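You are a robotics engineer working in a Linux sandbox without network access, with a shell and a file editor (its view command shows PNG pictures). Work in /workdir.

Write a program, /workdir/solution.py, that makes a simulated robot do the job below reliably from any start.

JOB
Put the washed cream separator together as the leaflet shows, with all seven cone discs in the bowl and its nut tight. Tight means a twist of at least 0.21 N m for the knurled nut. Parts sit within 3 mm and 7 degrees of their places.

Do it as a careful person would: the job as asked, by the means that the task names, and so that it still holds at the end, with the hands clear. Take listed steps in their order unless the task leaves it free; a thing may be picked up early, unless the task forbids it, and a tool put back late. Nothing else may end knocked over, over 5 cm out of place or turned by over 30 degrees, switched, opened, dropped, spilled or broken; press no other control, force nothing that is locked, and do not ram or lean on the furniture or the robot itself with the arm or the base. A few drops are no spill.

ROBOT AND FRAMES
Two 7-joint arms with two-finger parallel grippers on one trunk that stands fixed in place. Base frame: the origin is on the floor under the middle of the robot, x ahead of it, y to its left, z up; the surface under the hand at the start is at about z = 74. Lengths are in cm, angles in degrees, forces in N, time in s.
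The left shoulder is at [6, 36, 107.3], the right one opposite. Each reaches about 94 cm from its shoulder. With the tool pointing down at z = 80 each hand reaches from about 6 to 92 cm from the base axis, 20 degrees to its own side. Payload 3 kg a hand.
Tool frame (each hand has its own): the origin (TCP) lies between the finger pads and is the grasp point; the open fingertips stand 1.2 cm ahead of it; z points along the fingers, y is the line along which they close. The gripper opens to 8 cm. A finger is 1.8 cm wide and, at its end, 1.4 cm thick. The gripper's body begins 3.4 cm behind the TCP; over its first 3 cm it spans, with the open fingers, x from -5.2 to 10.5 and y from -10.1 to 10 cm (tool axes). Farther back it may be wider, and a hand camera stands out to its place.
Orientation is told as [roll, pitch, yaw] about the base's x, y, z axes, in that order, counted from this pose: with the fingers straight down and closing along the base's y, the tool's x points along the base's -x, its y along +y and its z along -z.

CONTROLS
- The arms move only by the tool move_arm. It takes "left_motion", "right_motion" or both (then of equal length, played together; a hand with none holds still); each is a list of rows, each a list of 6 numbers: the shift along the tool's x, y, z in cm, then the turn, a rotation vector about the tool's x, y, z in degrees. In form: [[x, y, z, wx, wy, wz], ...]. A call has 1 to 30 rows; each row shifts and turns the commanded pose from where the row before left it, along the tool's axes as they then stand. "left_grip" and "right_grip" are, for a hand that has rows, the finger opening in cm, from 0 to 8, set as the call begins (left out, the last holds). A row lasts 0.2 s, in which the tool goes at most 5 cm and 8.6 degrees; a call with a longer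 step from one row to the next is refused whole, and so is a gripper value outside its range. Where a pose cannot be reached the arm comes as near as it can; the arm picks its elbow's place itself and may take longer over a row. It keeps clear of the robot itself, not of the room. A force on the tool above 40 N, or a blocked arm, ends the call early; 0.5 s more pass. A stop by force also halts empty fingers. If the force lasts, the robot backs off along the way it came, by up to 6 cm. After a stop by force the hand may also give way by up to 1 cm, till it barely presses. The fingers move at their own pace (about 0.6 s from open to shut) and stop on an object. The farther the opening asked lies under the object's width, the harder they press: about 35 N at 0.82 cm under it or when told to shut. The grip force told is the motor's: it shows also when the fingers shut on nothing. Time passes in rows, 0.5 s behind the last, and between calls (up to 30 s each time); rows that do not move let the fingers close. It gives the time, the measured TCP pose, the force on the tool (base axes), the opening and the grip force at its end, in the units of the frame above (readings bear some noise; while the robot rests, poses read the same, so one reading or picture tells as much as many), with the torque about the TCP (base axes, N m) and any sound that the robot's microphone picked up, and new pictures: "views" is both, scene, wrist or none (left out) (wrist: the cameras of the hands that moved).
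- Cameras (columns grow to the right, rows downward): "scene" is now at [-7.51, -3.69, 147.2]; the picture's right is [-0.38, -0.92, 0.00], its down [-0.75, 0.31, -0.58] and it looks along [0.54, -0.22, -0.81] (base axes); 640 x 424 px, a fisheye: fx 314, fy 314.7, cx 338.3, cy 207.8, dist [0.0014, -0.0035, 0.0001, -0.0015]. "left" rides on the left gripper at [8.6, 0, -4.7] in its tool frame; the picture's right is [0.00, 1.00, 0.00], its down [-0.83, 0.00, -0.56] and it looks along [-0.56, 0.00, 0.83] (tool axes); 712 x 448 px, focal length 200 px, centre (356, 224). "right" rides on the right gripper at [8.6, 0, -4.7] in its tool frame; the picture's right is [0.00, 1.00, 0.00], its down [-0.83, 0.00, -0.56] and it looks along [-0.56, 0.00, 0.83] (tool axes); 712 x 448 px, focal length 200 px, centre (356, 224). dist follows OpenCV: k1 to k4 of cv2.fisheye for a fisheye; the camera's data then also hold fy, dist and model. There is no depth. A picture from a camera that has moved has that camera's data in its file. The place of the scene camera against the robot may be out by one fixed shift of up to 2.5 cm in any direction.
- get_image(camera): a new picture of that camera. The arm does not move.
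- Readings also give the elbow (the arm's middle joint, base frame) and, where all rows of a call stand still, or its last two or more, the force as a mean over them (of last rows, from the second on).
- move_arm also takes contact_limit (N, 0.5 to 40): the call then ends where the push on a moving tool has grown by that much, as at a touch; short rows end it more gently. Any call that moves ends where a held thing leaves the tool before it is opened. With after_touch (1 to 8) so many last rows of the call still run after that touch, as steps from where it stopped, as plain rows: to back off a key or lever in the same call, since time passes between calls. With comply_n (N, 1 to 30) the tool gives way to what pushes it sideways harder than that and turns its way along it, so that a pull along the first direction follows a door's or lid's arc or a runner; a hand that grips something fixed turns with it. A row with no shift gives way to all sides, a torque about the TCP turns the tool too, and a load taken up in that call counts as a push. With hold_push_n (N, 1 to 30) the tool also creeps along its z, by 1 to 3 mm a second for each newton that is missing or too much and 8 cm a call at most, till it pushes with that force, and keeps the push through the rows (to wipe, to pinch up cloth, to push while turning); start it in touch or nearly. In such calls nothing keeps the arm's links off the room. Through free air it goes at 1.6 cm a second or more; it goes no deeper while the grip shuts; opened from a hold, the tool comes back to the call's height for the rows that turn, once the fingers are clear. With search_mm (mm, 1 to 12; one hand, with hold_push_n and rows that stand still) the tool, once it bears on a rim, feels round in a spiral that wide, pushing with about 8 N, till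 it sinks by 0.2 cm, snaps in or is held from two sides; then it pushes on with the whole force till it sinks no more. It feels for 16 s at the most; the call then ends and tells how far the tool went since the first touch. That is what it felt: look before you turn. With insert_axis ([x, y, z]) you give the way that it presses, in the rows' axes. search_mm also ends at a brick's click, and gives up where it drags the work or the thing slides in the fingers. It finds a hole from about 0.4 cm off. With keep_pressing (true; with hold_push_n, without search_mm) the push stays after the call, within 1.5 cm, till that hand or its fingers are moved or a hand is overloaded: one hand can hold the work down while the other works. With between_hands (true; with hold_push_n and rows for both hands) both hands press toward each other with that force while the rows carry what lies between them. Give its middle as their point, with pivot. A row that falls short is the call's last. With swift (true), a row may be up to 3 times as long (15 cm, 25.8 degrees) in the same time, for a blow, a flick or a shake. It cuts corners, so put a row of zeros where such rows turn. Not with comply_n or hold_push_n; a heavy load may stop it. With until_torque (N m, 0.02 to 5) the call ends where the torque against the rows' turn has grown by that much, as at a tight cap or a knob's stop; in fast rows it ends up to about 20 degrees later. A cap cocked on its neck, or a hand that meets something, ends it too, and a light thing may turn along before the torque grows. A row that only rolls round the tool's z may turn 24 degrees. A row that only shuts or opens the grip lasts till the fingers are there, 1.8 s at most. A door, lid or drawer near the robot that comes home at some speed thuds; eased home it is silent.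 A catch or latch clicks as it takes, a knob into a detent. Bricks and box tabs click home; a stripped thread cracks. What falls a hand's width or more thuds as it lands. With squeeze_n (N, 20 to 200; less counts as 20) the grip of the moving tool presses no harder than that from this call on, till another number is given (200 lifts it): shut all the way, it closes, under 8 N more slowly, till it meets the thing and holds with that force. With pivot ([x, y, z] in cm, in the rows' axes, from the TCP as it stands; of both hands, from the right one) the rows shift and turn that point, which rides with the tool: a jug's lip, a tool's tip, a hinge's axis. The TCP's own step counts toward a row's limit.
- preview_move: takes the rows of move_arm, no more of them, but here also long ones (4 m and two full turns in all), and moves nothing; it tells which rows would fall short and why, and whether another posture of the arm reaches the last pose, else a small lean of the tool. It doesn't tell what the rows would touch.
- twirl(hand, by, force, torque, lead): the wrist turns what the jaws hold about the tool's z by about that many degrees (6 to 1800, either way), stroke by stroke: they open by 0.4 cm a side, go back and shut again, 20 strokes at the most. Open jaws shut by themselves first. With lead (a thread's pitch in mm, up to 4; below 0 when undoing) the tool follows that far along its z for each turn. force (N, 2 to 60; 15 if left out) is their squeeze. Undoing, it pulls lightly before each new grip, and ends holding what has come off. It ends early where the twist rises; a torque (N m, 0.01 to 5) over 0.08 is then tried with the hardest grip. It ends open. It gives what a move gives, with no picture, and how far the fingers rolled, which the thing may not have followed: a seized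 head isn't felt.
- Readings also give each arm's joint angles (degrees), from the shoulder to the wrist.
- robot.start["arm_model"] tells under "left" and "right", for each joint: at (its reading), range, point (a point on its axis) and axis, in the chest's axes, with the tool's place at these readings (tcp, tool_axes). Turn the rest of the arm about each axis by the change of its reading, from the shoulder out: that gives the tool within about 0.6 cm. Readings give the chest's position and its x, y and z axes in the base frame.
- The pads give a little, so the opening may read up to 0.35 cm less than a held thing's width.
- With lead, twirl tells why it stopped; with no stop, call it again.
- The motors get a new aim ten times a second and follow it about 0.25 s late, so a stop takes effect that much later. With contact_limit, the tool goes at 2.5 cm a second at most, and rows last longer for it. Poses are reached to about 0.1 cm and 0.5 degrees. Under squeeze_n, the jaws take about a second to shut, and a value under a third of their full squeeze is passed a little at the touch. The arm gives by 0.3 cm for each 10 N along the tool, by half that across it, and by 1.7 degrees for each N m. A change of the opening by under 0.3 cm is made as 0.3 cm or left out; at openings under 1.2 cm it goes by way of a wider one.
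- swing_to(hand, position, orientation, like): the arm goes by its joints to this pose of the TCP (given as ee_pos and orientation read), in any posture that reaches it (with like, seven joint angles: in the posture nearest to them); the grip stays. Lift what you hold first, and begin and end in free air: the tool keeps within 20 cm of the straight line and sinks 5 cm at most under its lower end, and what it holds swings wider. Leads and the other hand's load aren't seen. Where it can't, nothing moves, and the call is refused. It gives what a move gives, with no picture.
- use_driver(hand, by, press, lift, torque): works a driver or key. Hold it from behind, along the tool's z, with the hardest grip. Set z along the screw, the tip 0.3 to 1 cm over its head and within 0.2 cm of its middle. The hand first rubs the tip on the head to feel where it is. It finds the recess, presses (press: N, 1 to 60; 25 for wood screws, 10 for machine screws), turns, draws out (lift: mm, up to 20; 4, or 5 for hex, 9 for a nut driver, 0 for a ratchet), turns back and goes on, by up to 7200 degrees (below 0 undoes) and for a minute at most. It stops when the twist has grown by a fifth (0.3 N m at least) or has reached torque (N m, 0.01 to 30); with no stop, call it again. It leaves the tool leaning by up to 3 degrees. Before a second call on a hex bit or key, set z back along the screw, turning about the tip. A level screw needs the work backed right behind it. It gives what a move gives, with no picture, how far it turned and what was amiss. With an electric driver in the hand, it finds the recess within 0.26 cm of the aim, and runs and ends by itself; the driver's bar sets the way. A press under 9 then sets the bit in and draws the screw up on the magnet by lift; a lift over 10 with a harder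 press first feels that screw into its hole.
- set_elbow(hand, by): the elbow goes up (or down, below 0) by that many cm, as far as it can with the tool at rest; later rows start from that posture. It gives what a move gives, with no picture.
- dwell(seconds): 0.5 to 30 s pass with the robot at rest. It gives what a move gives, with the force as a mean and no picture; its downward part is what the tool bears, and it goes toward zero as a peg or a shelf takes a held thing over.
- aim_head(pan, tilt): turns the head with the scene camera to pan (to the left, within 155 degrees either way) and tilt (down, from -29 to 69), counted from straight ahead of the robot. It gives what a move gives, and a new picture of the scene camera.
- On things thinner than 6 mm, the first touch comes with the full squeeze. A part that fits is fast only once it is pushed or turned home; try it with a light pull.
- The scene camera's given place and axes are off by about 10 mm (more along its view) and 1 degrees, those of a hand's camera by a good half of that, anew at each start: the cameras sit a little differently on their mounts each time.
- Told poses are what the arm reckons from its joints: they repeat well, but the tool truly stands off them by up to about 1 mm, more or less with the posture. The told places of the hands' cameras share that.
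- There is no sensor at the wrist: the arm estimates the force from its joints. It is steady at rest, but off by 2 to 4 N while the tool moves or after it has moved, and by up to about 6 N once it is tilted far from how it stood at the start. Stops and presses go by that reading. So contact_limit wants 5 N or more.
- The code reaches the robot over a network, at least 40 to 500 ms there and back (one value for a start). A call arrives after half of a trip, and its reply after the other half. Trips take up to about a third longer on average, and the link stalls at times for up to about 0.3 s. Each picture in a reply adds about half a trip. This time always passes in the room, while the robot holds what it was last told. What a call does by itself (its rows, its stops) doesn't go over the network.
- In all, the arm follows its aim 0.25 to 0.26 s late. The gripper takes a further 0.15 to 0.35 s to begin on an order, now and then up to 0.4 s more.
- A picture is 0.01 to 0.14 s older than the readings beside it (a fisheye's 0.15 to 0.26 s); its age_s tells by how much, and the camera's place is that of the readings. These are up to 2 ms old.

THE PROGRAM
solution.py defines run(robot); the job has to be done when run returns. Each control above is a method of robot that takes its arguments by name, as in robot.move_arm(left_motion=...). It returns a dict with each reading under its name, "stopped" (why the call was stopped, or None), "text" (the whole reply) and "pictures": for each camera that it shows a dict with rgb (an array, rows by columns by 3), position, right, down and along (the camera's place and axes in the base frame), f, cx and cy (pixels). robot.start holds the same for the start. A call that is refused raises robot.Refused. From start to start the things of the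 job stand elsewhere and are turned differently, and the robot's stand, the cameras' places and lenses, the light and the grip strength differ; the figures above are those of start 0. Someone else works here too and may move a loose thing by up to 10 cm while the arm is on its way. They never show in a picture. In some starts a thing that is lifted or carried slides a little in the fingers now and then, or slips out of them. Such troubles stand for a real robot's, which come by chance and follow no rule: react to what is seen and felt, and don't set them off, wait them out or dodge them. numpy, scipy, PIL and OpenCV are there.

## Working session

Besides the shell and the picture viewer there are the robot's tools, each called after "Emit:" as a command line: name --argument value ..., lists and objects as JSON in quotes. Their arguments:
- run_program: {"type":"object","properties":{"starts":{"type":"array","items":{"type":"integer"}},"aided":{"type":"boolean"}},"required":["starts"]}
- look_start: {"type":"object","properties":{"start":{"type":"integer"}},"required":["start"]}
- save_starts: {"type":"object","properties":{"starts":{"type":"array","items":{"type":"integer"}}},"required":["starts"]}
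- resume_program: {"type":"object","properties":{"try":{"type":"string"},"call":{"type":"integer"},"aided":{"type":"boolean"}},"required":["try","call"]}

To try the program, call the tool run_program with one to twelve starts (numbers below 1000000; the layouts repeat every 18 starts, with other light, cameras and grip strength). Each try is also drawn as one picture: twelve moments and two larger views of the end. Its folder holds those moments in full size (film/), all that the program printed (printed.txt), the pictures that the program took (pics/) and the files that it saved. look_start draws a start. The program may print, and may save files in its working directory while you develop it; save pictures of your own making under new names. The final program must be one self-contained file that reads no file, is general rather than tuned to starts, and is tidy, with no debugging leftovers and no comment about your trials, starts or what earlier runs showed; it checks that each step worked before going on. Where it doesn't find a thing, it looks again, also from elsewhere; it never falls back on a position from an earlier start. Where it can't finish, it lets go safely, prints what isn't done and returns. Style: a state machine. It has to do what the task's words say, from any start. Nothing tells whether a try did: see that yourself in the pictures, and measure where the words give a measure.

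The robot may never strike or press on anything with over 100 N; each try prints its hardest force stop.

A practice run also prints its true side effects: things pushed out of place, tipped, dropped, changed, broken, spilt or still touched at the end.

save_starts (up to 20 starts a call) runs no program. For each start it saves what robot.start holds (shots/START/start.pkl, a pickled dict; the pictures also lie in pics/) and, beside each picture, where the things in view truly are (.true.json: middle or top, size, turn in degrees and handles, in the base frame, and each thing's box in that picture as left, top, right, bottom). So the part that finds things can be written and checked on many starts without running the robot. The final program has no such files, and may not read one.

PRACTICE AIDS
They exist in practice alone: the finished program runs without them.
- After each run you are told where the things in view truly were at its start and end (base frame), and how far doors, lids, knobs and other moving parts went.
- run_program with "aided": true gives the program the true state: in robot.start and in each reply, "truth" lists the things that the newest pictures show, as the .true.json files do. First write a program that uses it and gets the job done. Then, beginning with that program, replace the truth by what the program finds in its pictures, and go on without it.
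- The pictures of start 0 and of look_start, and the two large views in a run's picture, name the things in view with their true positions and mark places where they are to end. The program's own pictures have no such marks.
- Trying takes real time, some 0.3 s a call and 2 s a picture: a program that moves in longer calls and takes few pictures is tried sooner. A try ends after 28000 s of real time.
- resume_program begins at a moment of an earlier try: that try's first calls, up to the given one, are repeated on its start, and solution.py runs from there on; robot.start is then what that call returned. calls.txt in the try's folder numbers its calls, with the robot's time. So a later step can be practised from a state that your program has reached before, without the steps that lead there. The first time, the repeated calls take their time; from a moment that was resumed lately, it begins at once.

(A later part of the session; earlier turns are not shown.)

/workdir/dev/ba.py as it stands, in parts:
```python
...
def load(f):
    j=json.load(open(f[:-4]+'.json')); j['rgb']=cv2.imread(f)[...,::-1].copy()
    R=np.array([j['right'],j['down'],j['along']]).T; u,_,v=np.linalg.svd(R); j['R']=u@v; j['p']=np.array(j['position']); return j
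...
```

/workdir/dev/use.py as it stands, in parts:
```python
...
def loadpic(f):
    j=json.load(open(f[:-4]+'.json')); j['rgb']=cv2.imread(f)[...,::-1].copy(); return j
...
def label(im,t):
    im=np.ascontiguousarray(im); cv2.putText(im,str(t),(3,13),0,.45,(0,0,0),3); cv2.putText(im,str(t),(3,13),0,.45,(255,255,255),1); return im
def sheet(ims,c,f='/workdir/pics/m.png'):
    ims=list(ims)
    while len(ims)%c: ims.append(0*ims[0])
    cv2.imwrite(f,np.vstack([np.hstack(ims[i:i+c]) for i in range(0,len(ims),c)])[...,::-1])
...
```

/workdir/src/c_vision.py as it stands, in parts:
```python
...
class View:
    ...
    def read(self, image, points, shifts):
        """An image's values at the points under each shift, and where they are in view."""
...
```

```bash
cd /workdir && cat src/b_*.py src/c_*.py
```

```text
# ---------------------------------------------------------------------------- the parts

RIM = True
ALL_ROUND = (0, 0, 0)


class Shape:
    """A body of revolution, given by its closed (r, z) outline, with extra straight edges.

    Corners marked RIM show as circles in a picture.  A straight edge is given by its ends
    and the side from which it can be seen.  The origin is the middle of the foot.
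    """

    GAP = 0.3

    def __init__(self, colour, outline, lines=()):
        self.colour = colour
        self.outline = np.array([corner[:2] for corner in outline], float)
        self.radius, self.height = self.outline.max(0)
        self.sides = list(zip(self.outline, np.roll(self.outline, -1, 0)))
        edges = [self.circle(*corner[:2], self.GAP) for corner in outline if len(corner) > 2]
        facing = [ALL_ROUND] * len(edges) + [line[2] for line in lines]
        edges += [self.line(*np.array(line[:2], float), self.GAP) for line in lines]
        self.edges = np.vstack(edges)
        self.facing = np.repeat(facing, [len(edge) for edge in edges], 0)
        self.skin = np.vstack([self.band(a, b) for a, b in self.sides
                               if a[0] + b[0] > 0 and length(b - a) > 0.45])

    def band(self, a, b):
        """Points round the middle of one side of the outline, with their normals."""
        points, tangents = np.hsplit(self.circle(*(a + b) / 2, self.radius / 4), 2)
        dr, dz = unit(b - a)
        return np.hstack([points, dz * np.cross(tangents, UP) - dr * UP])

    @staticmethod
    def circle(r, z, gap):
        yaws = np.linspace(0, 360, int(np.clip(2 * np.pi * r / gap, 16, 90)), endpoint=False)
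        return np.hstack([r * heading(yaws) + z * UP, heading(yaws + 90)])

    @staticmethod
    def line(a, b, gap):
        count = max(1, int(length(b - a) / gap))
        share = (np.arange(count)[:, None] + 0.5) / count
        return np.hstack([a + share * (b - a), np.tile(unit(b - a), (count, 1))])

    def lowest(self, pose):
        """The body's lowest point."""
        way = -unit(pose.R[2] * [1, 1, 0])
        corners = pose(self.outline @ np.array([way, UP]))
        return corners[corners[:, 2].argmin()]

    def resting(self, R, height=0.0):
        """The body's pose in an attitude on a level surface, its middle over the origin."""
        pose = Pose(-R[:, 2] * self.height / 2, R)
        return pose.shifted((height - self.lowest(pose)[2]) * UP)

    def distance(self, points):
        """Distance from each of the points (in the body's own frame) to its surface."""
        sides = np.roll(self.outline, -1, 0) - self.outline
        gaps = np.c_[length(points[:, :2]), points[:, 2]][:, None] - self.outline
        shares = np.clip((gaps * sides).sum(2) / (sides * sides).sum(1), 0, 1)
        return length(gaps - shares[..., None] * sides).min(1)

    def hides(self, points, eye):
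        """Which of the points this body hides from the eye (all in its own frame)."""
        ray = unit(eye - points)
        start = self.outline
        dr, dz = (np.roll(start, -1, 0) - start).T
        dz = np.where(abs(dz) < 1e-3, 1e-3, dz)
        r0 = start[:, 0] + dr / dz * (points[:, 2:] - start[:, 1])
        growth = dr / dz * ray[:, 2:]
        a = (ray[:, :2] ** 2).sum(1, keepdims=True) - growth ** 2
        a = np.where(abs(a) < 1e-12, 1e-12, a)
        b = (points[:, :2] * ray[:, :2]).sum(1, keepdims=True) - r0 * growth
        c = (points[:, :2] ** 2).sum(1, keepdims=True) - r0 ** 2
        square = b * b - a * c
        root = np.sqrt(np.maximum(square, 0))
        hidden = np.zeros(len(points), bool)
        for distance in ((-b - root) / a, (-b + root) / a):
            share = (points[:, 2:] + distance * ray[:, 2:] - start[:, 1]) / dz
            hidden |= ((square > 0) & (distance > 0.12) & (share >= 0) & (share <= 1)).any(1)
        return hidden

    def visible_skin(self, eye):
        """Points of the surface that face the eye squarely enough to show their colour."""
        points, normals = np.hsplit(self.skin, 2)
        points = points[(unit(eye - points) * normals).sum(1) > 0.4]
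        return points[~self.hides(points, eye)]

    def visible_edges(self, eye):
        """Points and tangents of the rims, edges and silhouettes that the eye sees."""
        edges = [self.edges[((eye - self.edges[:, :3]) * self.facing).sum(1) >= 0]]
        distance, yaw = max(length(eye[:2]), 1e-6), bearing(eye)
        for (r0, z0), (r1, z1) in self.sides:
            if z1 - z0 < 0.35 or r0 + r1 == 0:
                continue
            cosine = (r0 + (r1 - r0) / (z1 - z0) * (eye[2] - z0)) / distance
            if abs(cosine) < 0.9:
                for way in heading(yaw + np.degrees(np.arccos(cosine)) * np.array([-1, 1])):
                    edges.append(self.line((r0 + 0.003) * way + z0 * UP,
                                           (r1 + 0.003) * way + z1 * UP,
                                           self.GAP * length(eye) / distance))
        edges = np.vstack(edges)
        edges = edges[~self.hides(edges[:, :3], eye)]
        return edges[:, :3], edges[:, 3:]


def wire_shape(colour, lines, skin):
    """A shape that has only straight edges, and some points of its surface with their normals."""
    shape = Shape(colour, [(0, 0), (0.5, 0), (0, 0.1)], lines)
    shape.skin = skin
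    return shape


def leaflet():
    """The leaflet, which leans back from the middle of its lower edge."""
    left, right, rise = np.array([[0, 21.05, 0.47], [0, -21.05, 0.47], [15, 0, 26]])
    ends = [(left, right), (left, left + rise), (right, right + rise), (left + rise, right + rise)]
    return wire_shape("pale", [(a, b, ALL_ROUND) for a, b in ends],
                      lattice([1], span(19, 1), [2.2], [-0.87], [0], [0.5]))


def plate(x, y, top):
    """Edges of a rectangular plate."""
    corners = np.array([(x, y, 0), (-x, y, 0), (-x, -y, 0), (x, -y, 0)])
    sides = list(zip(corners, np.roll(corners, 1, 0)))
    return ([(a + top * UP, b + top * UP, ALL_ROUND) for a, b in sides]
            + [(a, b, unit(a + b) - 0.3 * UP) for a, b in sides])


def channel(top):
    """Edges of a spout's channel, which slopes away along x."""
    end, low = top - 0.52, top - 1.83
    lines = [((5, y, top), (10.37, y, end), ALL_ROUND) for y in (-0.9, -0.63, 0.63, 0.9)]
    for y in (-0.9, 0.9):
        lines += [((5, y, top - 1.3), (10.37, y, low), (0, y, -0.15)),
                  ((10.37, y, end), (10.37, y, low), (0, y, -0.15))]
    return lines + [((10.37, -0.9, low), (10.37, 0.9, low), (1, 0, 0)),
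                    ((10.37, -0.6, low + 0.3), (10.37, 0.6, low + 0.3), (1, 0, 0))]


SKIRT = [(5.1, 0.8), (5.1, 0), (5.39, 0, RIM), (5.39, 0.98, RIM), (5, 0.98)]
SHAPES = {
    "leaflet": leaflet(),
    "drive": Shape("pale", [(0, 0.6), (5.71, 0.6), (4.79, 4.38), (4.88, 4.9), (5, 4.9),
                            (5, 6.5, RIM), (4.49, 6.6, RIM), (4.49, 5.65, RIM), (0.92, 5.7),
                            (0.91, 6, RIM), (0, 6)], plate(6.2, 6.6, 0.6)),
    "base": Shape("pale", [(0, 0), (1.2, 0), (1.2, 0.7), (3.25, 0.71, RIM), (3.28, 1.38, RIM),
                           (2.43, 1.38), (2.43, 1.68, RIM), (1.18, 3.34, RIM), (0.8, 3.34),
                           (0.8, 8.9), (0.6, 9.2, RIM), (0, 9.2)]),
    "ring": Shape("orange", [(3, 0, RIM), (3, 0.5, RIM), (2.5, 0.5, RIM), (2.5, 0, RIM)]),
    "disc": Shape("pale", [(2.5, 0), (2.7, 0.22, RIM), (1.23, 1.72, RIM), (0.86, 1.7, RIM)]),
    "neck": Shape("yellow", [(2.5, 0), (2.7, 0.2, RIM), (1.24, 1.71, RIM), (1.24, 2.61, RIM),
                             (0.86, 2.6, RIM), (0.86, 1.7)]),
    "hood": Shape("pale", [(3.19, 0, RIM), (3.19, 3.41, RIM), (1.69, 4.91, RIM),
                           (1.69, 6.11, RIM), (0.87, 6.11, RIM), (0.87, 5.6), (2.9, 3.3),
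                           (2.9, 0, RIM)]),
    "nut": Shape("yellow", [(1.36, 0, RIM), (1.36, 1.2, RIM), (0.83, 1.2, RIM), (0.83, 0)]),
    "milk": Shape("blue", SKIRT + [(5, 5.6, RIM), (4.69, 5.69, RIM), (4.69, 1), (3.8, 1),
                                   (3.75, 3.24), (3.66, 3.24, RIM), (3.66, 0.8)], channel(3.75)),
    "cream": Shape("yellow", SKIRT + [(4.97, 4.39, RIM), (4.69, 4.41, RIM), (4.69, 1), (3.7, 1),
                                      (2.6, 3.16), (2.42, 3.16, RIM), (3.6, 0.8)], channel(3.1)),
    "chamber": Shape("pale", SKIRT + [(4.98, 3.33, RIM), (4.69, 3.43, RIM), (4.69, 1.01, RIM),
                                      (0.57, 1.05, RIM), (0.57, 0.7)]),
    "float": Shape("red", [(0, 0), (2.3, 0), (2.5, 0.2, RIM), (2.5, 1.4, RIM), (2.3, 1.6, RIM),
                           (0, 1.6)]),
    "vat": Shape("pale", [(5.1, 0.8), (5.1, 0), (5.42, 0, RIM), (5.22, 0.91, RIM),
                          (6.92, 3.55, RIM), (6.9, 6.19, RIM), (6.61, 6.21, RIM), (6.6, 3.7),
                          (4.89, 1.06, RIM), (1, 1.1), (1, 2.36, RIM), (0.6, 2.37, RIM),
                          (0.6, 0.7)]),
    "stopper": Shape("black", [(0, 0), (0.5, 0.1, RIM), (0.58, 1.55), (0.8, 1.6, RIM),
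                               (0.8, 1.85, RIM), (0.4, 2.35), (0.4, 5.75), (0.85, 5.8, RIM),
                               (0.85, 7.45, RIM), (0, 7.6)]),
}
CHANNELS = {kind: wire_shape(SHAPES[kind].colour, channel(top),
                             lattice(np.arange(6.5, 10, 0.5), [0], [top - 0.8], [0], [0], [1]))
            for kind, top in (("milk", 3.75), ("cream", 3.1))}

# The leaflet's steps, each with the height over the table at which the part's foot is set.
STEPS = ([("base", 6.0), ("ring", 7.4)] + [("disc", 8.05 + 0.4 * i) for i in range(7)]
         + [("neck", 10.85), ("hood", 7.9), ("nut", 14.85), ("milk", 5.9), ("cream", 10.9),
            ("chamber", 14.6), ("float", 15.7), ("vat", 17.3), ("stopper", 18.2)])
SPOUT_YAW = {"milk": 135.0, "cream": -135.0}
RACK_HEIGHT = {"ring": 1.9, "disc": 2.1, "neck": 2.1, "stopper": 1.1}
FALLEN_TILTS = {"base": (108,), "disc": (39, 180), "neck": (39, 135), "hood": (90, 180),
                "stopper": (90,)}
THREADED = ("ring", "disc", "neck")
CASINGS = ("milk", "cream", "chamber", "vat")
REVERSIBLE = ("ring", "nut", "float")
BOARD = 1.0
WALL_TOP = 300.0
POST_TOP = TABLE + 15.2


# ---------------------------------------------------------------------------- pictures

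LENS = Pose([8.57, 0, -4.76], turn([0, -34.2, 0]) @ spin(90))
FINGER_BLOCKS = [
    np.vstack([lattice([-0.85, 0.85], [0.1, 1.35], [1.15]),
               lattice([-0.85, 0.85], [0.1, 1.75], [-0.7])]),
    np.vstack([lattice([-0.85, 0.85], [0.9, 1.75], [-0.7]),
               lattice([-0.85, 0.85], [1.9, 3.1], [-2.5]), lattice([-1, 1], [1.3, 3], [-4.5])])]
PALM_BLOCK = lattice([-2, 2.4], [-11, 11], [-3.4, -7])
NO_SHIFT = np.zeros((1, 3))
PACKING = 100


def pack(image):
    """An image of small numbers in half the memory."""
    return (image * PACKING).round().astype(np.int16)


def sample(image, pixels):
    """A packed image's values between its pixels; zero outside it."""
    flat = pixels.reshape(-1, 2)
    padded = np.zeros(((len(flat) // 512 + 1) * 512, 2), np.float32)
    padded[:len(flat)] = flat
    values = cv2.remap(image, padded.reshape(-1, 512, 2), None, cv2.INTER_LINEAR)
    values = values.reshape(len(padded), -1)[:len(flat)] / np.float32(PACKING)
    return values.reshape(pixels.shape[:-1] + image.shape[2:])


def ramp(value, zero, one):
    return np.clip((value - zero) / (one - zero), 0, 1)


def tint(rgb, colour):
    """How well each pixel fits a colour, from 0 to 1."""
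    red, green, blue = cv2.split(rgb.astype(np.float32))
    warm, gold = np.log((red + 8) / (green + 8)), np.log((green + 8) / (blue + 8))
    bright = np.maximum(red, np.maximum(green, blue))
    if colour == "yellow":
        return ramp(gold - warm, 0.2, 0.45)
    if colour == "blue":
        return ramp(gold, 0.03, -0.1)
    if colour == "red":
        return ramp(warm - gold, 0.15, 0.35)
    if colour == "orange":
        return (ramp(warm, 0.53, 0.68) * ramp(abs(warm - gold - 0.12), 0.57, 0.42)
                * ramp(bright, 70, 100))
    if colour == "black":
        return ramp(bright, 125, 90) * ramp(warm + gold, 0.9, 0.65) * ramp(gold, -0.1, 0)
    return ramp(warm + gold, 0.8, 0.55) * ramp(warm + gold, -0.3, -0.1) * ramp(bright, 55, 85)


class Offset:
    """A small unknown shift and turn, with the spread expected of each of its six numbers."""

    def __init__(self, spread):
        self.spread = np.array(spread, float)
        self.value = np.zeros(6)

    @property
    def pose(self):
        return Pose(self.value[:3], turn(self.value[3:]))


class Thing:
    """A shape at a guessed pose, which pictures correct by an offset within a frame."""

    def __init__(self, kind, pose, spread=(1, 1, 0.02, 0.1, 0.1, 5), frame=None):
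        self.kind, self.shape = kind, SHAPES[kind]
        self.guess, self.frame = pose, frame or Pose(pose.p)
        self.offset = Offset(spread)
        self.pose = pose
        self.score = 0.0

    def update(self):
        self.pose = self.frame @ self.offset.pose @ self.frame.inverse() @ self.guess

    @property
    def middle(self):
        return self.pose(self.shape.height / 2 * UP)

    def hides(self, points, eye):
        ray, gap = unit(eye - points), self.middle - points
        size = np.hypot(self.shape.radius, self.shape.height / 2)
        hidden = length(np.cross(gap, ray)) < size
        if hidden.any():
            hidden[hidden] = self.shape.hides(self.pose.local(points[hidden]), self.pose.local(eye))
        return hidden


class View:
    """One picture of a hand camera."""

    def __init__(self, picture, mount, opening):
        axes = np.array([picture["right"], picture["down"], picture["along"]], float).T
        left, _, right = np.linalg.svd(axes)
        self.told = Pose(picture["position"], left @ right)
        self.focal = float(picture["f"])
        self.centre = np.array([picture["cx"], picture["cy"]], np.float32) - 0.5
        self.mount, self.opening = mount, opening
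        self.drift = Offset([0.03] * 3 + [0.05] * 3)
        rgb = cv2.GaussianBlur(np.asarray(picture["rgb"], np.float32), (0, 0), 0.7)
        gx, gy = cv2.Scharr(rgb, cv2.CV_32F, 1, 0) / 32, cv2.Scharr(rgb, cv2.CV_32F, 0, 1) / 32
        xx, yy, xy = ((a * b).sum(2) for a, b in ((gx, gx), (gy, gy), (gx, gy)))
        grain = np.dstack([xx - yy, 2 * xy]) / (xx + yy + 7 ** 2)[..., None]
        self.rgb, self.gx, self.gy = rgb.round().astype(np.uint8), pack(gx), pack(gy)
        self.grain = pack(cv2.GaussianBlur(grain, (0, 0), 0.8))
        self.tints = {}
        self.update()
        self.mask_hand()

    def update(self):
        self.pose = self.told @ self.drift.pose @ self.mount.pose

    def pixel(self, local):
        return self.focal * local[..., :2] / np.maximum(local[..., 2:], 0.5) + self.centre

    def project(self, points):
        return self.pixel(self.pose.local(points))

    def mask_hand(self):
        """Mark the pixels: 2 where they are free, 1 where they show the camera's own hand."""
        lens = LENS @ self.mount.pose
        blocks = [(block + [0, self.opening / 2, 0]) * [1, side, 1]
                  for block in FINGER_BLOCKS for side in (-1, 1)] + [PALM_BLOCK]
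        free = np.zeros(self.rgb.shape[:2], np.uint8)
        free[2:-2, 2:-2] = 2 * PACKING
        for block in blocks:
            corners = self.pixel(lens.local(block)).round().astype(np.int32)
            cv2.fillConvexPoly(free, cv2.convexHull(corners), PACKING)
        self.free = cv2.erode(free, np.ones((3, 3), np.uint8))

    def cover(self, things):
        """An image that marks the pixels which the things take up."""
        image = np.zeros(self.free.shape, np.uint8)
        for thing in things:
            shape = thing.shape
            blocks = [np.vstack([shape.circle(r, z, 2) for r, z in side]) for side in shape.sides]
            for block in blocks + [shape.edges[length(shape.edges[:, :2]) > shape.radius + 0.1]]:
                local = self.pose.local(thing.pose(block[:, :3]))
                if len(block) and local[:, 2].min() > 2:
                    corners = self.pixel(local).round().astype(np.int32)
                    cv2.fillConvexPoly(image, cv2.convexHull(corners), PACKING)
        return cv2.dilate(image, np.ones((9, 9), np.uint8))

    def sees(self, points, others=()):
        seen = self.read(self.free, points, NO_SHIFT)[1][0]
        for other in others:
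            seen &= ~other.hides(points, self.pose.p)
        return seen

    def edges(self, shape, pose):
        """A shape's visible edge points, with their normals in the picture."""
        points, tangents = shape.visible_edges(pose.local(self.pose.p))
        along = unit(self.project(pose(points + 0.01 * tangents)) - self.project(pose(points)))
        return pose(points), along[:, ::-1] * [-1, 1]

    def tint(self, colour, widened):
        if colour not in self.tints:
            exact = pack(tint(self.rgb, colour)).astype(np.uint8)
            self.tints = {colour: (exact, cv2.dilate(exact, np.ones((5, 5), np.uint8)))}
        return self.tints[colour][widened]

    def read(self, image, points, shifts):
        """An image's values at the points under each shift, and where they are in view."""
        x, y, depth = (a + b[:, None] for a, b in zip(self.pose.local(points).T.astype(np.float32),
                                                      (shifts @ self.pose.R).T.astype(np.float32)))
        scale = self.focal / np.maximum(depth, 0.5)
        pixels = np.stack([x * scale + self.centre[0], y * scale + self.centre[1]], -1)
        _, by_y, by_depth = LENS.R[0].astype(np.float32)
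        before_fingers = by_y * y + by_depth * depth > 0.9 - float(LENS(self.mount.value[:3])[0])
        seen = (sample(self.free, pixels) + before_fingers >= 2) & (depth > 2)
        return sample(image, pixels), seen

    def edge_gaps(self, points, normals, reach):
        """Distance in pixels from each point to an edge along its normal, and trust in it."""
        steps = span(reach + 0.5, 0.5)
        pixels = self.project(points)[:, None] + steps[:, None] * normals[:, None]
        gx, gy = sample(self.gx, pixels), sample(self.gy, pixels)
        nx, ny = normals[:, 0, None, None], normals[:, 1, None, None]
        across, along = length(gx * nx + gy * ny), length(gx * ny - gy * nx)
        inner = across[:, 1:-1]
        peaks = ((inner >= across[:, :-2]) & (inner > across[:, 2:])
                 & (inner > 2 * along[:, 1:-1]) & (inner > 3))
        best = (peaks * inner / (inner + 25) * np.exp(-0.5 * (steps[1:-1] / reach) ** 2)).argmax(1)
        rows = np.arange(len(best))
        before, peak, after = (across[rows, best + i] for i in range(3))
        gaps = steps[best + 1] + (before - after) / np.minimum(before - 2 * peak + after, -1e-6) / 4
        found = peaks[rows, best]
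        return np.where(found, gaps, 0), found * peak / (peak + 12)


def by_camera(views):
    mounts = {id(view.mount): view.mount for view in views}.values()
    return [[view for view in views if view.mount is mount] for mount in mounts]


def motion_rows(frame, points, slopes):
    """How pixel gaps change with a shift and a turn (in degrees) of points within a frame."""
    slopes = slopes @ frame.R
    return np.hstack([slopes, np.radians(np.cross(frame.local(points), slopes))])


def adjust(views, things, reaches, scenery=(), offsets=None):
    """Fit the offsets (those of the things, unless given) to the edges in the views."""
    offsets = offsets or [thing.offset for thing in things]
    slots = {id(offset): np.arange(6 * i, 6 * i + 6) for i, offset in enumerate(offsets)}
    for reach in reaches:
        normal = np.diag(np.concatenate([offset.spread for offset in offsets]) ** -2)
        pull = -normal @ np.concatenate([offset.value for offset in offsets])
        for view, thing in itertools.product(views, things):
            if length(thing.pose.p - view.pose.p) > 55:
                continue
            points, normals = view.edges(thing.shape, thing.pose)
            others = [other for other in (*things, *scenery)
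                      if other is not thing and length(other.pose.p - thing.pose.p) < 25]
            seen = view.sees(points, others)
            points, normals = points[seen], normals[seen]
            gaps, trust = view.edge_gaps(points, normals, reach)
            trust /= 1 + (gaps / max(0.5, reach / 3)) ** 2
            local = view.pose.local(points)
            depthwise = -(normals * local[:, :2]).sum(1) / local[:, 2]
            slopes = view.focal / local[:, 2:] * np.c_[normals, depthwise] @ view.pose.R.T
            moved = thing.frame.shifted(thing.frame.R @ thing.offset.value[:3])
            camera_rows = -motion_rows(view.pose, points, slopes)
            terms = [(slots[id(offset)], rows) for offset, rows in (
                (thing.offset, motion_rows(moved, points, slopes)),
                (view.mount, camera_rows), (view.drift, camera_rows)) if id(offset) in slots]
            if terms:
                slot, rows = (np.hstack(column) for column in zip(*terms))
                normal[np.ix_(slot, slot)] += rows.T @ (rows * trust[:, None])
                pull[slot] += rows.T @ (trust * gaps)
        for offset, step in zip(offsets, np.linalg.solve(normal, pull).reshape(-1, 6)):
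            offset.value += step
        for item in (*views, *things):
            item.update()


def thin_out(points, count):
    return np.linspace(0, len(points) - 1, min(count, len(points))).astype(int)


def mean_over_views(views, pose, shifts, scenery, detail, marks_in):
    """Weighted mean of the evidence at a shape's marks, for each of the shifts."""
    total, count = np.zeros((2, len(shifts)))
    for view in views:
        points, image, factors = marks_in(view)
        chosen = thin_out(points, detail)
        weight = (20 / max(20, length(pose.p - view.pose.p))) ** 2 / max(1, len(chosen))
        for other in scenery:
            hidden = other.hides(points[chosen], view.pose.p)
            chosen = chosen[~hidden]
            count += 0.3 * weight * hidden.sum()
        values, seen = view.read(image, points[chosen], shifts)
        if factors is not None:
            values = values[..., 0] * factors[0][chosen] + values[..., 1] * factors[1][chosen]
        total += weight * (values * seen).sum(1)
        count += weight * seen.sum(1)
    return total / (count + 0.03)


def colour_match(views, shape, pose, shifts=NO_SHIFT, scenery=(), widened=False):
    def marks_in(view):
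        skin = shape.visible_skin(pose.local(view.pose.p))
        return pose(skin), view.tint(shape.colour, widened), None

    return mean_over_views(views, pose, shifts, scenery, 30, marks_in)


def likeness(views, shape, pose, shifts=NO_SHIFT, scenery=(), detail=400):
    """How well the views show the shape at the pose, from 0 to 1, for each of the shifts."""
    def marks_in(view):
        points, normals = view.edges(shape, pose)
        nx, ny = normals.T.astype(np.float32)
        return points, view.grain, (nx * nx - ny * ny, 2 * nx * ny)

    outline = mean_over_views(views, pose, shifts, scenery, detail, marks_in)
    colour = colour_match(views, shape, pose, shifts, scenery)
    return np.maximum(outline, 0) * ramp(colour, -0.2, 0.6)


def find_mount(views, thing):
    """Correct a camera's shift on its mount by a thing seen from all sides; gives its pose."""
    shifts = lattice(span(3, 0.15), span(3, 0.15), span(1.5, 0.75))
    rows, wanted, trust = [], [], []
    for view in views:
        axes = turn(lean(unit(view.pose.p - thing.middle))).T
        scores = likeness([view], thing.shape, thing.pose, shifts @ axes, detail=120)
        rows.append(np.c_[axes[:2, :2], -axes[:2] @ view.told.R])
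        wanted.append(shifts[scores.argmax(), :2])
        trust += [scores.max() ** 2] * 2
    rows, wanted, weights = np.vstack(rows), np.hstack(wanted), np.array(trust)
    for _ in range(10):
        answer = np.linalg.lstsq(rows * weights[:, None], wanted * weights, rcond=None)[0]
        weights = trust / np.hypot(0.15, rows @ answer - wanted)
    views[0].mount.value[:3] += answer[2:]
    for view in views:
        view.update()
        view.mask_hand()
    return thing.pose.shifted([*answer[:2], 0]).at_height(TABLE)


def search(views, kind, rests, area, count=4):
    """The best matches of a kind of thing within an area, in any of its resting poses."""
    shape, tile = SHAPES[kind], 12.0
    coarse = lattice(span(tile / 2, 1), span(tile / 2, 1), [0])
    fine = lattice(span(1 / 3, 1 / 3), span(1 / 3, 1 / 3), [0])
    hits = []
    for centre in lattice(*(np.arange(a + tile / 2, b + tile / 2, tile) for a, b in area), [0]):
        corners = centre + TABLE * UP + lattice([-5, 0, 5], [-5, 0, 5], [2])
        merit = [view.sees(corners).mean() / length(corners[4] - view.pose.p) for view in views]
        near = [views[i] for i in np.argsort(merit)[-4:] if merit[i] > 0]
        for rest in rests:
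            pose = rest.shifted(centre)
            coloured = coarse[colour_match(near, shape, pose, coarse, widened=True) > 0.4]
            shifts = (coloured[:, None] + fine).reshape(-1, 3)
            if len(shifts):
                scores = likeness(near, shape, pose, shifts, detail=90)
                while scores.max() > 0.1:
                    best = shifts[scores.argmax()]
                    hits.append((scores.max(), pose.shifted(best), near))
                    scores[length(shifts - best) < 3] = 0
    found = []
    for _, pose, near in sorted(hits, key=lambda hit: -hit[0]):
        thing = Thing(kind, pose)
        if len(found) < count and all(length(thing.middle - other.middle) > 2 for other in found):
            adjust(near, [thing], (2.5, 2, 1.5))
            thing.score = likeness(near, shape, thing.pose)[0]
            found.append(thing)
    return sorted(found, key=lambda thing: -thing.score)
```

```bash
cd /workdir && cp solution.py dev/old/solution_final039.py && tail -3 runs/040_start125/calls.txt && cat > solution.py <<'E'
def run(robot):
    robot.aim_head(pan=-7, tilt=45)
    r = robot.get_image(camera="scene")
    for t in r["truth"]:
        print(t["name"], t.get("centre"), t.get("yaw"), t.get("tilt"), t.get("foot_top_z"))
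E
```

```text
337 782.7 s move_arm
338 782.9 s get_image
339 788.4 s move_arm
```

Emit:
resume_program --try "040_start125" --call 339 --aided true

```text
start 125: the program ran to its end; ended at 790 s after 2 calls; force stops 0; side effects: none; picture: runs/041_start125/film.png
truly, at the start (base frame, cm): bowl base middle [73.8, 15.2, 78.6], turned 95.0 degrees; rubber ring middle [64.0, 15.7, 76.1], turned -90.0 degrees; cone disc middle [55.2, 33.8, 77.0], turned -92.0 degrees; cone disc middle [55.0, 26.6, 77.0], turned -92.0 degrees; cone disc middle [54.8, 19.5, 77.0], turned -92.0 degrees; cone disc middle [54.6, 12.3, 77.0], turned -92.0 degrees; cone disc middle [47.6, 34.1, 77.0], turned -92.0 degrees; cone disc middle [47.4, 26.9, 77.0], turned -92.0 degrees; cone disc middle [47.2, 19.7, 77.0], turned -92.0 degrees; necked disc middle [47.0, 12.5, 77.4], turned -92.0 degrees; bowl hood middle [83.3, 19.6, 77.0], turned 56.0 degrees; milk spout middle [68.2, -19.0, 76.8], turned -135.0 degrees; cream spout middle [45.4, -19.6, 76.2], turned 27.0 degrees; float chamber middle [44.3, -39.9, 75.7], turned -129.0 degrees; float middle [44.9, 2.3, 74.8], turned -100.0 degrees; milk vat middle [66.8, -49.5, 77.1], turned 65.0 degrees
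truly, at the end (base frame, cm): bowl base middle [56.0, -7.0, 84.6], turned 86.0 degrees; rubber ring middle [56.1, -7.0, 81.6], turned -80.0 degrees; cone disc middle [56.0, -7.0, 84.1], turned -145.0 degrees; cone disc middle [56.0, -6.9, 83.7], turned -94.0 degrees; cone disc middle [55.9, -7.0, 83.3], turned -161.0 degrees; cone disc middle [55.9, -7.0, 82.9], turned -96.0 degrees; cone disc middle [56.0, -6.9, 85.3], turned -138.0 degrees; cone disc middle [56.0, -7.0, 84.9], turned -93.0 degrees; cone disc middle [56.0, -6.9, 84.5], turned -85.0 degrees; necked disc middle [56.0, -7.0, 86.1], turned -102.0 degrees; bowl hood middle [55.9, -7.0, 84.9], turned 28.0 degrees; milk spout middle [54.3, -5.3, 82.7], turned 135.0 degrees; cream spout middle [54.5, -8.9, 87.1], turned -134.0 degrees; float chamber middle [56.2, -7.1, 90.3], turned -124.0 degrees; float middle [56.6, -7.7, 90.8], turned -168.0 degrees; milk vat middle [56.1, -7.1, 94.4], turned 98.0 degrees
bowl base [56.0, -7.0, 84.6] 86.0 0 [80.0, 89.2]
rubber ring [56.1, -7.0, 81.6] -80.0 0 [81.4, 81.9]
cone disc [56.0, -7.0, 84.1] -145.0 0 [83.3, 84.9]
cone disc [56.0, -6.9, 83.7] -94.0 0 [82.9, 84.5]
cone disc [55.9, -7.0, 83.3] -161.0 0 [82.5, 84.1]
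cone disc [55.9, -7.0, 82.9] -96.0 0 [82.1, 83.7]
cone disc [56.0, -6.9, 85.3] -138.0 0 [84.5, 86.1]
cone disc [56.0, -7.0, 84.9] -93.0 0 [84.1, 85.7]
cone disc [56.0, -6.9, 84.5] -85.0 0 [83.7, 85.3]
necked disc [56.0, -7.0, 86.1] -102.0 0 [84.9, 87.4]
bowl hood [55.9, -7.0, 84.9] 28.0 0 [81.9, 88.0]
milk spout [54.3, -5.3, 82.7] 135.0 0 [79.9, 85.6]
cream spout [54.5, -8.9, 87.1] -134.0 0 [84.9, 89.3]
float chamber [56.2, -7.1, 90.3] -124.0 0 [88.6, 92.0]
float [56.6, -7.7, 90.8] -168.0 6 [89.6, 91.9]
milk vat [56.1, -7.1, 94.4] 98.0 0 [91.3, 97.5]
```

```bash
cd /workdir && sed -n '280,345p' runs/040_start125/calls.txt | tr '\n' ';' ; ls runs/040_start125/pics | tail -40 | grep png | tr '\n' ' '; ls runs/041_start125 runs/041_start125/pics; for n in 039_start11{2..9} 039_start12{0,1} 040_start12{2..9} 040_start13{0,1}; do echo -n "$n:"; tail -1 runs/$n/calls.txt; done
```

```text
280 681.0 s move_arm;281 682.8 s move_arm;282 684.6 s move_arm;283 689.8 s move_arm;284 690.0 s get_image;285 691.4 s move_arm;286 693.1 s move_arm;287 693.3 s get_image;288 695.0 s move_arm;289 696.7 s move_arm;290 698.0 s move_arm;291 699.4 s move_arm;292 699.6 s get_image;293 700.1 s preview_move;294 703.6 s move_arm;295 703.8 s get_image;296 704.3 s get_image;297 705.7 s preview_move;298 710.4 s move_arm;299 710.6 s get_image;300 713.7 s move_arm;301 716.0 s move_arm;302 717.2 s move_arm;303 723.1 s move_arm;304 723.3 s get_image;305 725.2 s move_arm;306 728.0 s move_arm;307 729.2 s move_arm;308 730.7 s move_arm;309 730.9 s get_image;310 731.4 s get_image;311 732.6 s preview_move;312 735.8 s move_arm;313 735.9 s get_image;314 741.4 s move_arm;315 741.7 s preview_move;316 745.2 s move_arm;317 745.3 s get_image;318 748.2 s move_arm;319 750.1 s move_arm;320 751.3 s move_arm;321 756.8 s move_arm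;322 757.0 s get_image;323 758.4 s move_arm;324 760.8 s move_arm;325 761.0 s get_image;326 762.7 s move_arm;327 765.1 s move_arm;328 765.2 s get_image;329 771.6 s move_arm;330 771.7 s get_image;331 773.9 s move_arm;332 775.7 s move_arm;333 777.1 s move_arm;334 777.3 s get_image;335 777.8 s get_image;336 779.1 s preview_move;337 782.7 s move_arm;338 782.9 s get_image;339 788.4 s move_arm;315_right.png 318_right.png 323_right.png 326_right.png 331_right.png 335_right.png 336_right.png 339_right.png 344_right.png 349_right.png 350_right.png 353_right.png 358_left.png 363_left.png 366_left.png 369_left.png 371_left.png 375_left.png 376_left.png 380_left.png runs/041_start125:
calls.txt
film
film.png
pics
printed.txt
solution.py

runs/041_start125/pics:
383_scene.json
383_scene.png
384_scene.json
384_scene.png
039_start112:327 764.6 s move_arm
039_start113:338 755.5 s move_arm
039_start114:354 783.6 s move_arm
039_start115:338 827.5 s move_arm
039_start116:347 830.4 s move_arm
039_start117:352 838.0 s move_arm
039_start118:367 814.5 s move_arm
039_start119:348 804.9 s move_arm
039_start120:325 802.0 s move_arm
039_start121:340 835.9 s move_arm
040_start122:371 831.5 s move_arm
040_start123:327 716.5 s move_arm
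040_start124:376 859.8 s move_arm
040_start125:339 788.4 s move_arm
040_start126:439 1089.5 s move_arm
040_start127:319 731.8 s move_arm
040_start128:396 927.8 s move_arm
040_start129:387 895.2 s move_arm
040_start130:329 810.8 s move_arm
040_start131:414 962.3 s move_arm
```

```bash
cd /workdir && ls -l --time-style=full-iso solution.py pics/e.png runs/041_start125 | cut -c24-; cat > /tmp/v.py <<'E'
exec(open('/workdir/dev/use.py').read())
d='/workdir/runs/040_start125/pics/'
F=sorted(glob.glob(d+'*.png'),key=lambda f:int(os.path.basename(f).split('_')[0]))[-18:-2]
sheet([label(cv2.resize(loadpic(f)['rgb'][::-1,::-1][30:330,166:546],(380,300)),os.path.basename(f)) for f in F],4)
E
python3 /tmp/v.py
```

```text
t 5569595 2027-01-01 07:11:30.070846288 +0000 pics/e.png
t     209 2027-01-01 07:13:13.622850656 +0000 solution.py



t    7208 1970-01-01 00:00:00.000000000 +0000 calls.txt
t    4096 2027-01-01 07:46:59.438936101 +0000 film
t 1608899 1970-01-01 00:00:00.000000000 +0000 film.png
t    4096 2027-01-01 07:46:25.289232587 +0000 pics
t     810 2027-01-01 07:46:25.294934661 +0000 printed.txt
t     209 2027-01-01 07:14:12.239957903 +0000 solution.py
```

View /workdir/pics/m.png

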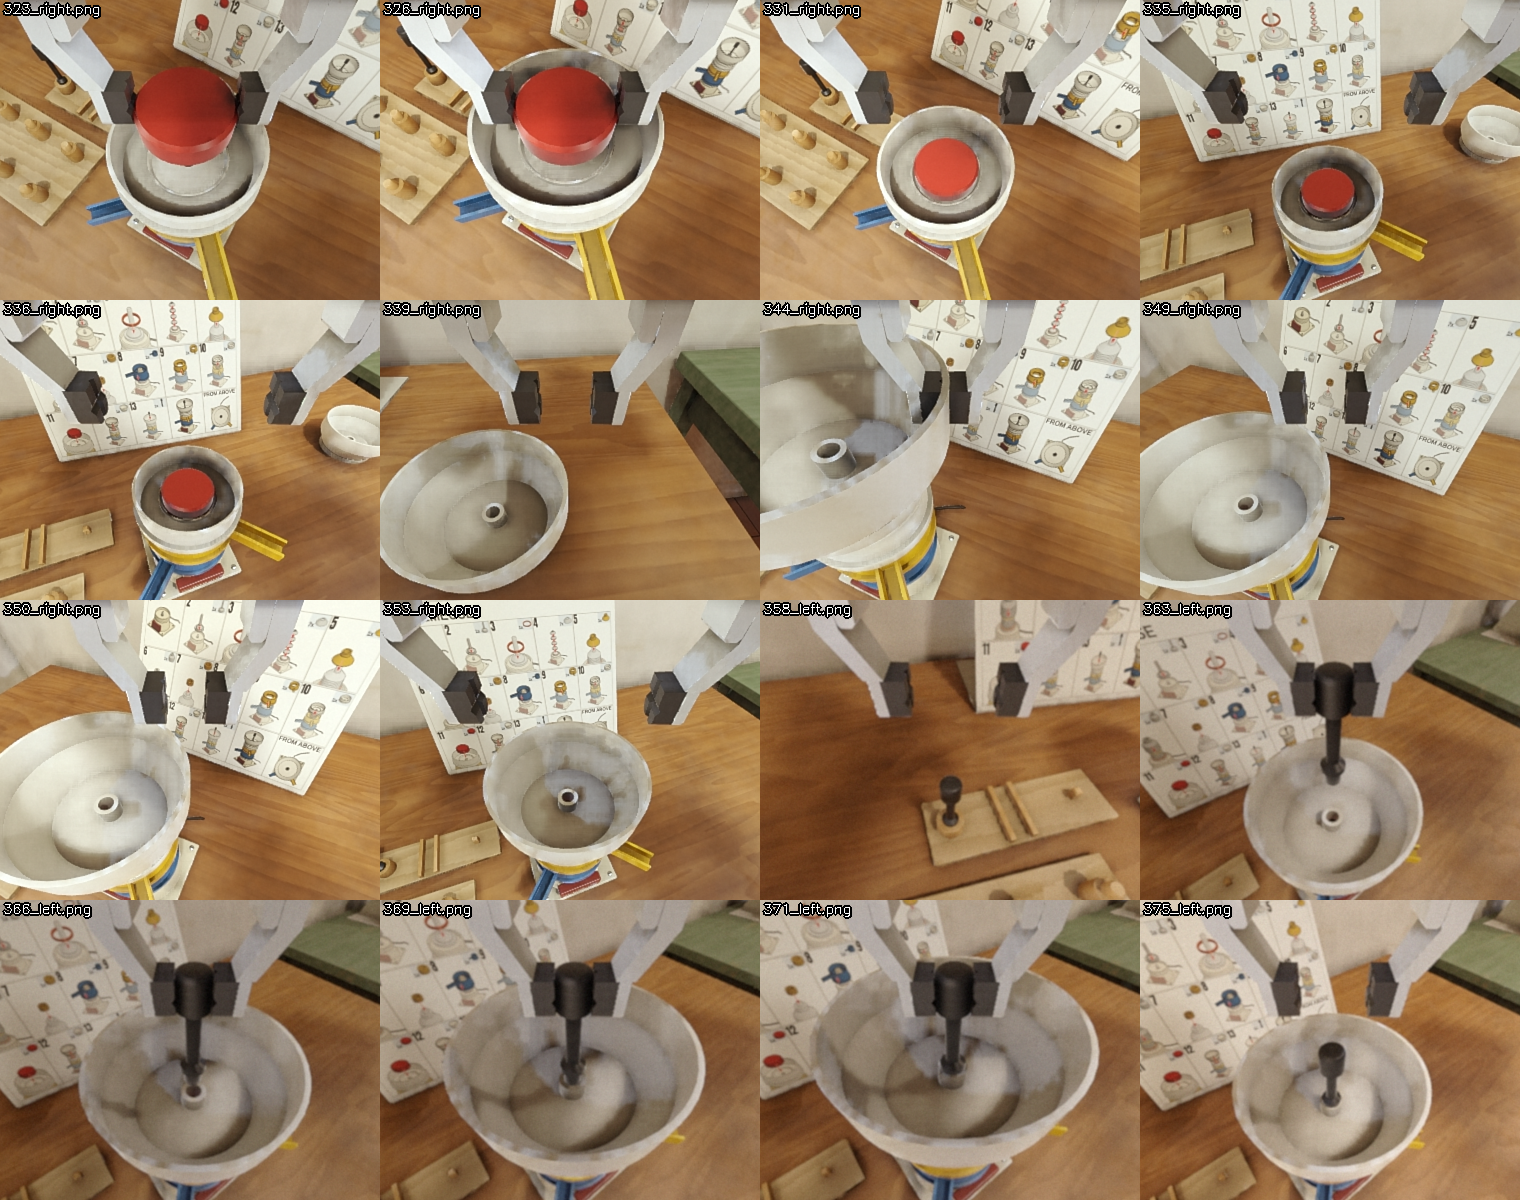

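```bash
cd /workdir && cp dev/old/solution_final039.py solution.py; cat > dev/flo.py <<'E'
import glob,pickle,sys
for f in sorted(glob.glob(f'/workdir/runs/{sys.argv[1]}*/rec.pkl')):
    R=pickle.load(open(f,'rb')); out=[]; last=None; names=None
    for i,(n,k,r) in enumerate(R):
        if isinstance(r,dict) and r.get('truth') and r.get('pictures'):
            names=[t['name'] for t in r['truth']]; li=i
            for t in r['truth']:
                if t['name']=='float' and t['centre'][2]>89 and t['centre'][2]<91.5:
                    s=(t['centre'],t['tilt'])
                    if s!=last: out.append(f'#{i}{s}')
                    last=s; fi=i
    if out: print(f.split('/')[3],len(R),'lastfloat',fi,'lastpic',li,*out[-3:])
E
python3 dev/flo.py 0
```

```text
018_start1 310 lastfloat 308 lastpic 308 #272([56.1, -2.0, 90.5], 0) #305([56.0, -1.9, 90.5], 0)
018_start11 343 lastfloat 341 lastpic 341 #309([66.1, 2.9, 90.5], 0) #338([66.1, 3.0, 90.5], 0) #341([66.0, 3.5, 90.5], 0)
018_start13 308 lastfloat 306 lastpic 306 #275([51.0, -16.9, 90.5], 0) #288([51.0, -17.2, 90.5], 0)
018_start8 349 lastfloat 348 lastpic 348 #308([71.1, -2.1, 90.5], 0)
019_start16 328 lastfloat 326 lastpic 326 #294([56.0, -7.1, 90.5], 0)
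019_start3 368 lastfloat 366 lastpic 366 #334([51.1, -2.1, 90.5], 0) #347([51.0, -2.0, 90.5], 0)
019_start4 316 lastfloat 315 lastpic 315 #283([66.0, -12.2, 90.5], 0) #305([65.8, -12.1, 90.5], 0) #310([65.9, -12.1, 90.5], 0)
019_start6 344 lastfloat 343 lastpic 343 #290([71.0, 3.0, 90.5], 0) #303([70.9, 2.9, 90.5], 0) #326([70.8, 3.1, 90.5], 0)
021_start36 347 lastfloat 345 lastpic 345 #313([66.1, -7.0, 90.5], 0)
021_start38 332 lastfloat 330 lastpic 330 #298([66.2, -1.9, 90.5], 0) #327([66.3, -1.9, 90.5], 0)
021_start40 359 lastfloat 357 lastpic 357 #325([66.0, -12.0, 90.5], 0) #338([65.9, -12.0, 90.5], 0) #357([66.0, -12.0, 90.5], 0)
021_start41 319 lastfloat 317 lastpic 317 #285([66.3, -1.9, 90.5], 0)
021_start42 325 lastfloat 323 lastpic 323 #291([71.1, 2.9, 90.5], 0)
021_start43 479 lastfloat 477 lastpic 477 #445([66.1, -7.0, 90.5], 0) #477([66.2, -7.0, 90.5], 0)
021_start44 480 lastfloat 478 lastpic 478 #446([71.1, -2.1, 90.5], 0)
021_start45 340 lastfloat 338 lastpic 338 #304([65.9, -16.9, 90.5], 0) #320([65.9, -17.0, 90.5], 0)
022_start0 462 lastfloat 461 lastpic 461 #270([65.9, -6.9, 90.5], 0)
022_start1 539 lastfloat 537 lastpic 537 #433([56.0, -1.9, 90.5], 0) #480([55.8, -2.0, 90.5], 0) #533([55.9, -2.0, 90.5], 0)
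022_start10 1895 lastfloat 1893 lastpic 1893 #1830([50.9, -7.1, 90.5], 0) #1886([51.0, -7.1, 90.5], 0) #1889([50.9, -7.1, 90.5], 0)
022_start12 768 lastfloat 767 lastpic 767 #688([61.0, -16.9, 90.5], 0) #732([61.0, -17.0, 90.5], 0)
022_start15 594 lastfloat 592 lastpic 592 #470([51.0, -17.2, 90.5], 0) #588([51.6, -16.6, 90.7], 6) #591([51.6, -16.7, 90.7], 6)
022_start17 524 lastfloat 523 lastpic 523 #304([56.0, -7.0, 90.5], 0)
```

```bash
cd /workdir && md5sum solution.py && cat > dev/flo2.py <<'E'
import glob,pickle,sys,numpy as np
R=pickle.load(open(f'/workdir/runs/{sys.argv[1]}/rec.pkl','rb'))
for i in range(int(sys.argv[2]),min(len(R),int(sys.argv[3])+1)):
    n,k,r=R[i]
    if n=='preview_move' or not isinstance(r,dict): continue
    if n=='get_image':
        print(i,'  pic',*[f"{t['name'].split()[-1] if 'spout' not in t['name'] else t['name'].split()[0]}{t['centre']}y{t['yaw']:.0f}t{t['tilt']}".replace(' ','') for t in r.get('truth',[]) if t['name'] in('float','float chamber','milk vat','vat stopper','cream spout')]); continue
    h=k.get('hand') or ('left' if 'left_motion' in k else 'right'); m=np.array(k.get(h+'_motion',[[0]*6]))
    print(i,round(r['t'],1),n,len(m),m.sum(0).round(2)[:3],{a:b for a,b in k.items() if 'motion' not in a},r[h+'_ee_pos'],'F',r[h+'_ft_force'],'w',r[h+'_gripper_width'],'STOP' if r['stopped'] else '',r.get('sound',''))
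E
python3 dev/flo2.py 018_start11 331 342; echo; python3 dev/flo2.py 022_start15 576 592
```

```text
d642431fcb610d5975f36f85133c2437  solution.py
331   pic cream[64.4,1.2,87.1]y-135t0 chamber[66.2,3.0,90.3]y110t0 float[66.1,2.9,90.5]y45t0 vat[66.1,3.1,94.4]y-116t0
332 1020.4 move_arm 1 [-0.07 -0.02 -0.  ] {} [66.12, 2.91, 106.02] F [0.5, 1.1, -0.7] w 1.68  
333 1023.1 move_arm 9 [-0.08  0.05  4.1 ] {'contact_limit': 7.0} [66.26, 2.94, 101.81] F [0.3, 2.1, 1.0] w 1.68  
334   pic cream[64.4,1.2,87.1]y-135t0 chamber[66.2,3.0,90.3]y110t0 float[66.1,2.9,90.5]y45t0 vat[66.1,3.1,94.4]y-116t0
335 1025.5 move_arm 2 [ 0.08 -0.02  0.7 ] {'contact_limit': 7.0} [66.13, 3.02, 101.16] F [1.4, 1.4, -0.3] w 1.68  
336 1027.7 move_arm 12 [-0.11 -0.02  2.39] {'contact_limit': 6} [66.12, 3.0, 100.39] F [0.8, 1.5, 0.6] w 1.68 STOP 
337 1033.0 move_arm 22 [-0.12 -0.    2.52] {'contact_limit': 32} [66.39, 2.85, 99.28] F [-1.6, 2.7, 20.9] w 1.68  
338   pic cream[64.4,1.2,87.1]y-135t0 chamber[66.1,3.0,90.3]y110t0 float[66.1,3.0,90.5]y45t0 vat[66.0,3.1,94.4]y-116t0
339 1035.8 move_arm 1 [0. 0. 0.] {'left_grip': 3.2} [66.39, 2.86, 99.28] F [0.5, 1.2, -0.1] w 3.2  
340 1037.5 move_arm 4 [ 0.08 -0.01 -6.  ] {} [66.37, 2.94, 103.93] F [0.3, 1.6, -0.9] w 3.2  
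341   pic cream[64.3,1.4,87.1]y-134t0 chamber[66.1,3.3,90.3]y111t0 float[66.0,3.5,90.5]y47t0 vat[66.0,3.2,94.4]y-116t0
342 1042.0 move_arm 13 [37.53 21.   -3.47] {} [35.99, 33.98, 107.98] F [0.8, 0.9, -1.1] w 3.2  

576   pic cream[49.2,-18.8,87.1]y-134t0 chamber[51.0,-17.1,90.3]y166t0 float[51.0,-17.2,90.5]y137t0 vat[51.1,-17.1,94.4]y15t0
577 847.8 move_arm 11 [0.47 0.02 5.11] {'contact_limit': 7.0} [59.04, 14.5, 84.87] F [0.3, 1.9, 0.4] w 4.0  
578 849.8 move_arm 7 [ 0.43 -0.02  3.05] {'contact_limit': 7.0} [59.0, 14.5, 81.79] F [-1.7, 1.6, -0.6] w 4.0  
579 851.0 move_arm 1 [0. 0. 0.] {'squeeze_n': 200, 'right_grip': 0.0} [59.01, 14.48, 81.79] F [-1.4, 1.0, -0.8] w 1.7  
580 856.4 move_arm 23 [ 21.01 -20.94 -27.31] {} [51.11, -17.07, 105.94] F [0.3, 1.5, -1.1] w 1.7  
581   pic cream[49.2,-18.8,87.1]y-134t0 chamber[51.0,-17.1,90.3]y166t0 float[51.0,-17.2,90.5]y137t0 vat[51.1,-17.1,94.4]y15t0
582 857.6 move_arm 1 [-0.27  0.02  0.04] {} [51.31, -16.97, 105.93] F [0.1, 2.0, -0.9] w 1.7  
583 860.0 move_arm 9 [ 0.48 -0.    4.31] {'contact_limit': 7.0} [51.36, -16.91, 101.62] F [-1.4, 0.1, 0.2] w 1.7  
584   pic cream[49.2,-18.8,87.1]y-134t0 chamber[51.0,-17.1,90.3]y166t0 float[51.0,-17.2,90.5]y137t0 vat[51.1,-17.1,94.4]y15t0
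585 861.5 move_arm 2 [ 0.13 -0.03  0.83] {'contact_limit': 7.0} [51.37, -16.99, 100.74] F [0.6, 0.7, -0.7] w 1.7  
586 863.5 move_arm 16 [0.3  0.05 2.29] {'contact_limit': 6} [51.31, -16.94, 100.03] F [1.1, 1.9, -0.2] w 1.7 STOP 
587 869.1 move_arm 25 [ 0.3  -0.    2.38] {'contact_limit': 31} [51.51, -16.89, 98.85] F [-1.3, 1.0, 1.4] w 1.7 STOP 
588   pic cream[49.3,-18.8,87.1]y-137t0 chamber[51.2,-17.0,90.3]y164t0 float[51.6,-16.6,90.7]y135t6 vat[51.2,-17.0,94.4]y15t0
589 870.8 move_arm 1 [0. 0. 0.] {'right_grip': 3.2} [51.39, -16.99, 98.88] F [0.4, 1.9, -0.5] w 3.18  
590 872.2 move_arm 4 [-0.78 -0.01 -5.95] {'right_grip': 3.2} [51.39, -16.92, 104.83] F [-0.6, 0.9, -0.3] w 3.18  
591   pic cream[49.3,-18.8,87.1]y-137t0 chamber[51.1,-17.1,90.3]y164t0 float[51.6,-16.7,90.7]y136t6 vat[51.1,-17.1,94.4]y15t0
592   pic cream[49.3,-18.8,87.1]y-137t0 chamber[51.1,-17.1,90.3]y164t0 float[51.6,-16.7,90.7]y136t6 vat[51.1,-17.1,94.4]y15t0
```

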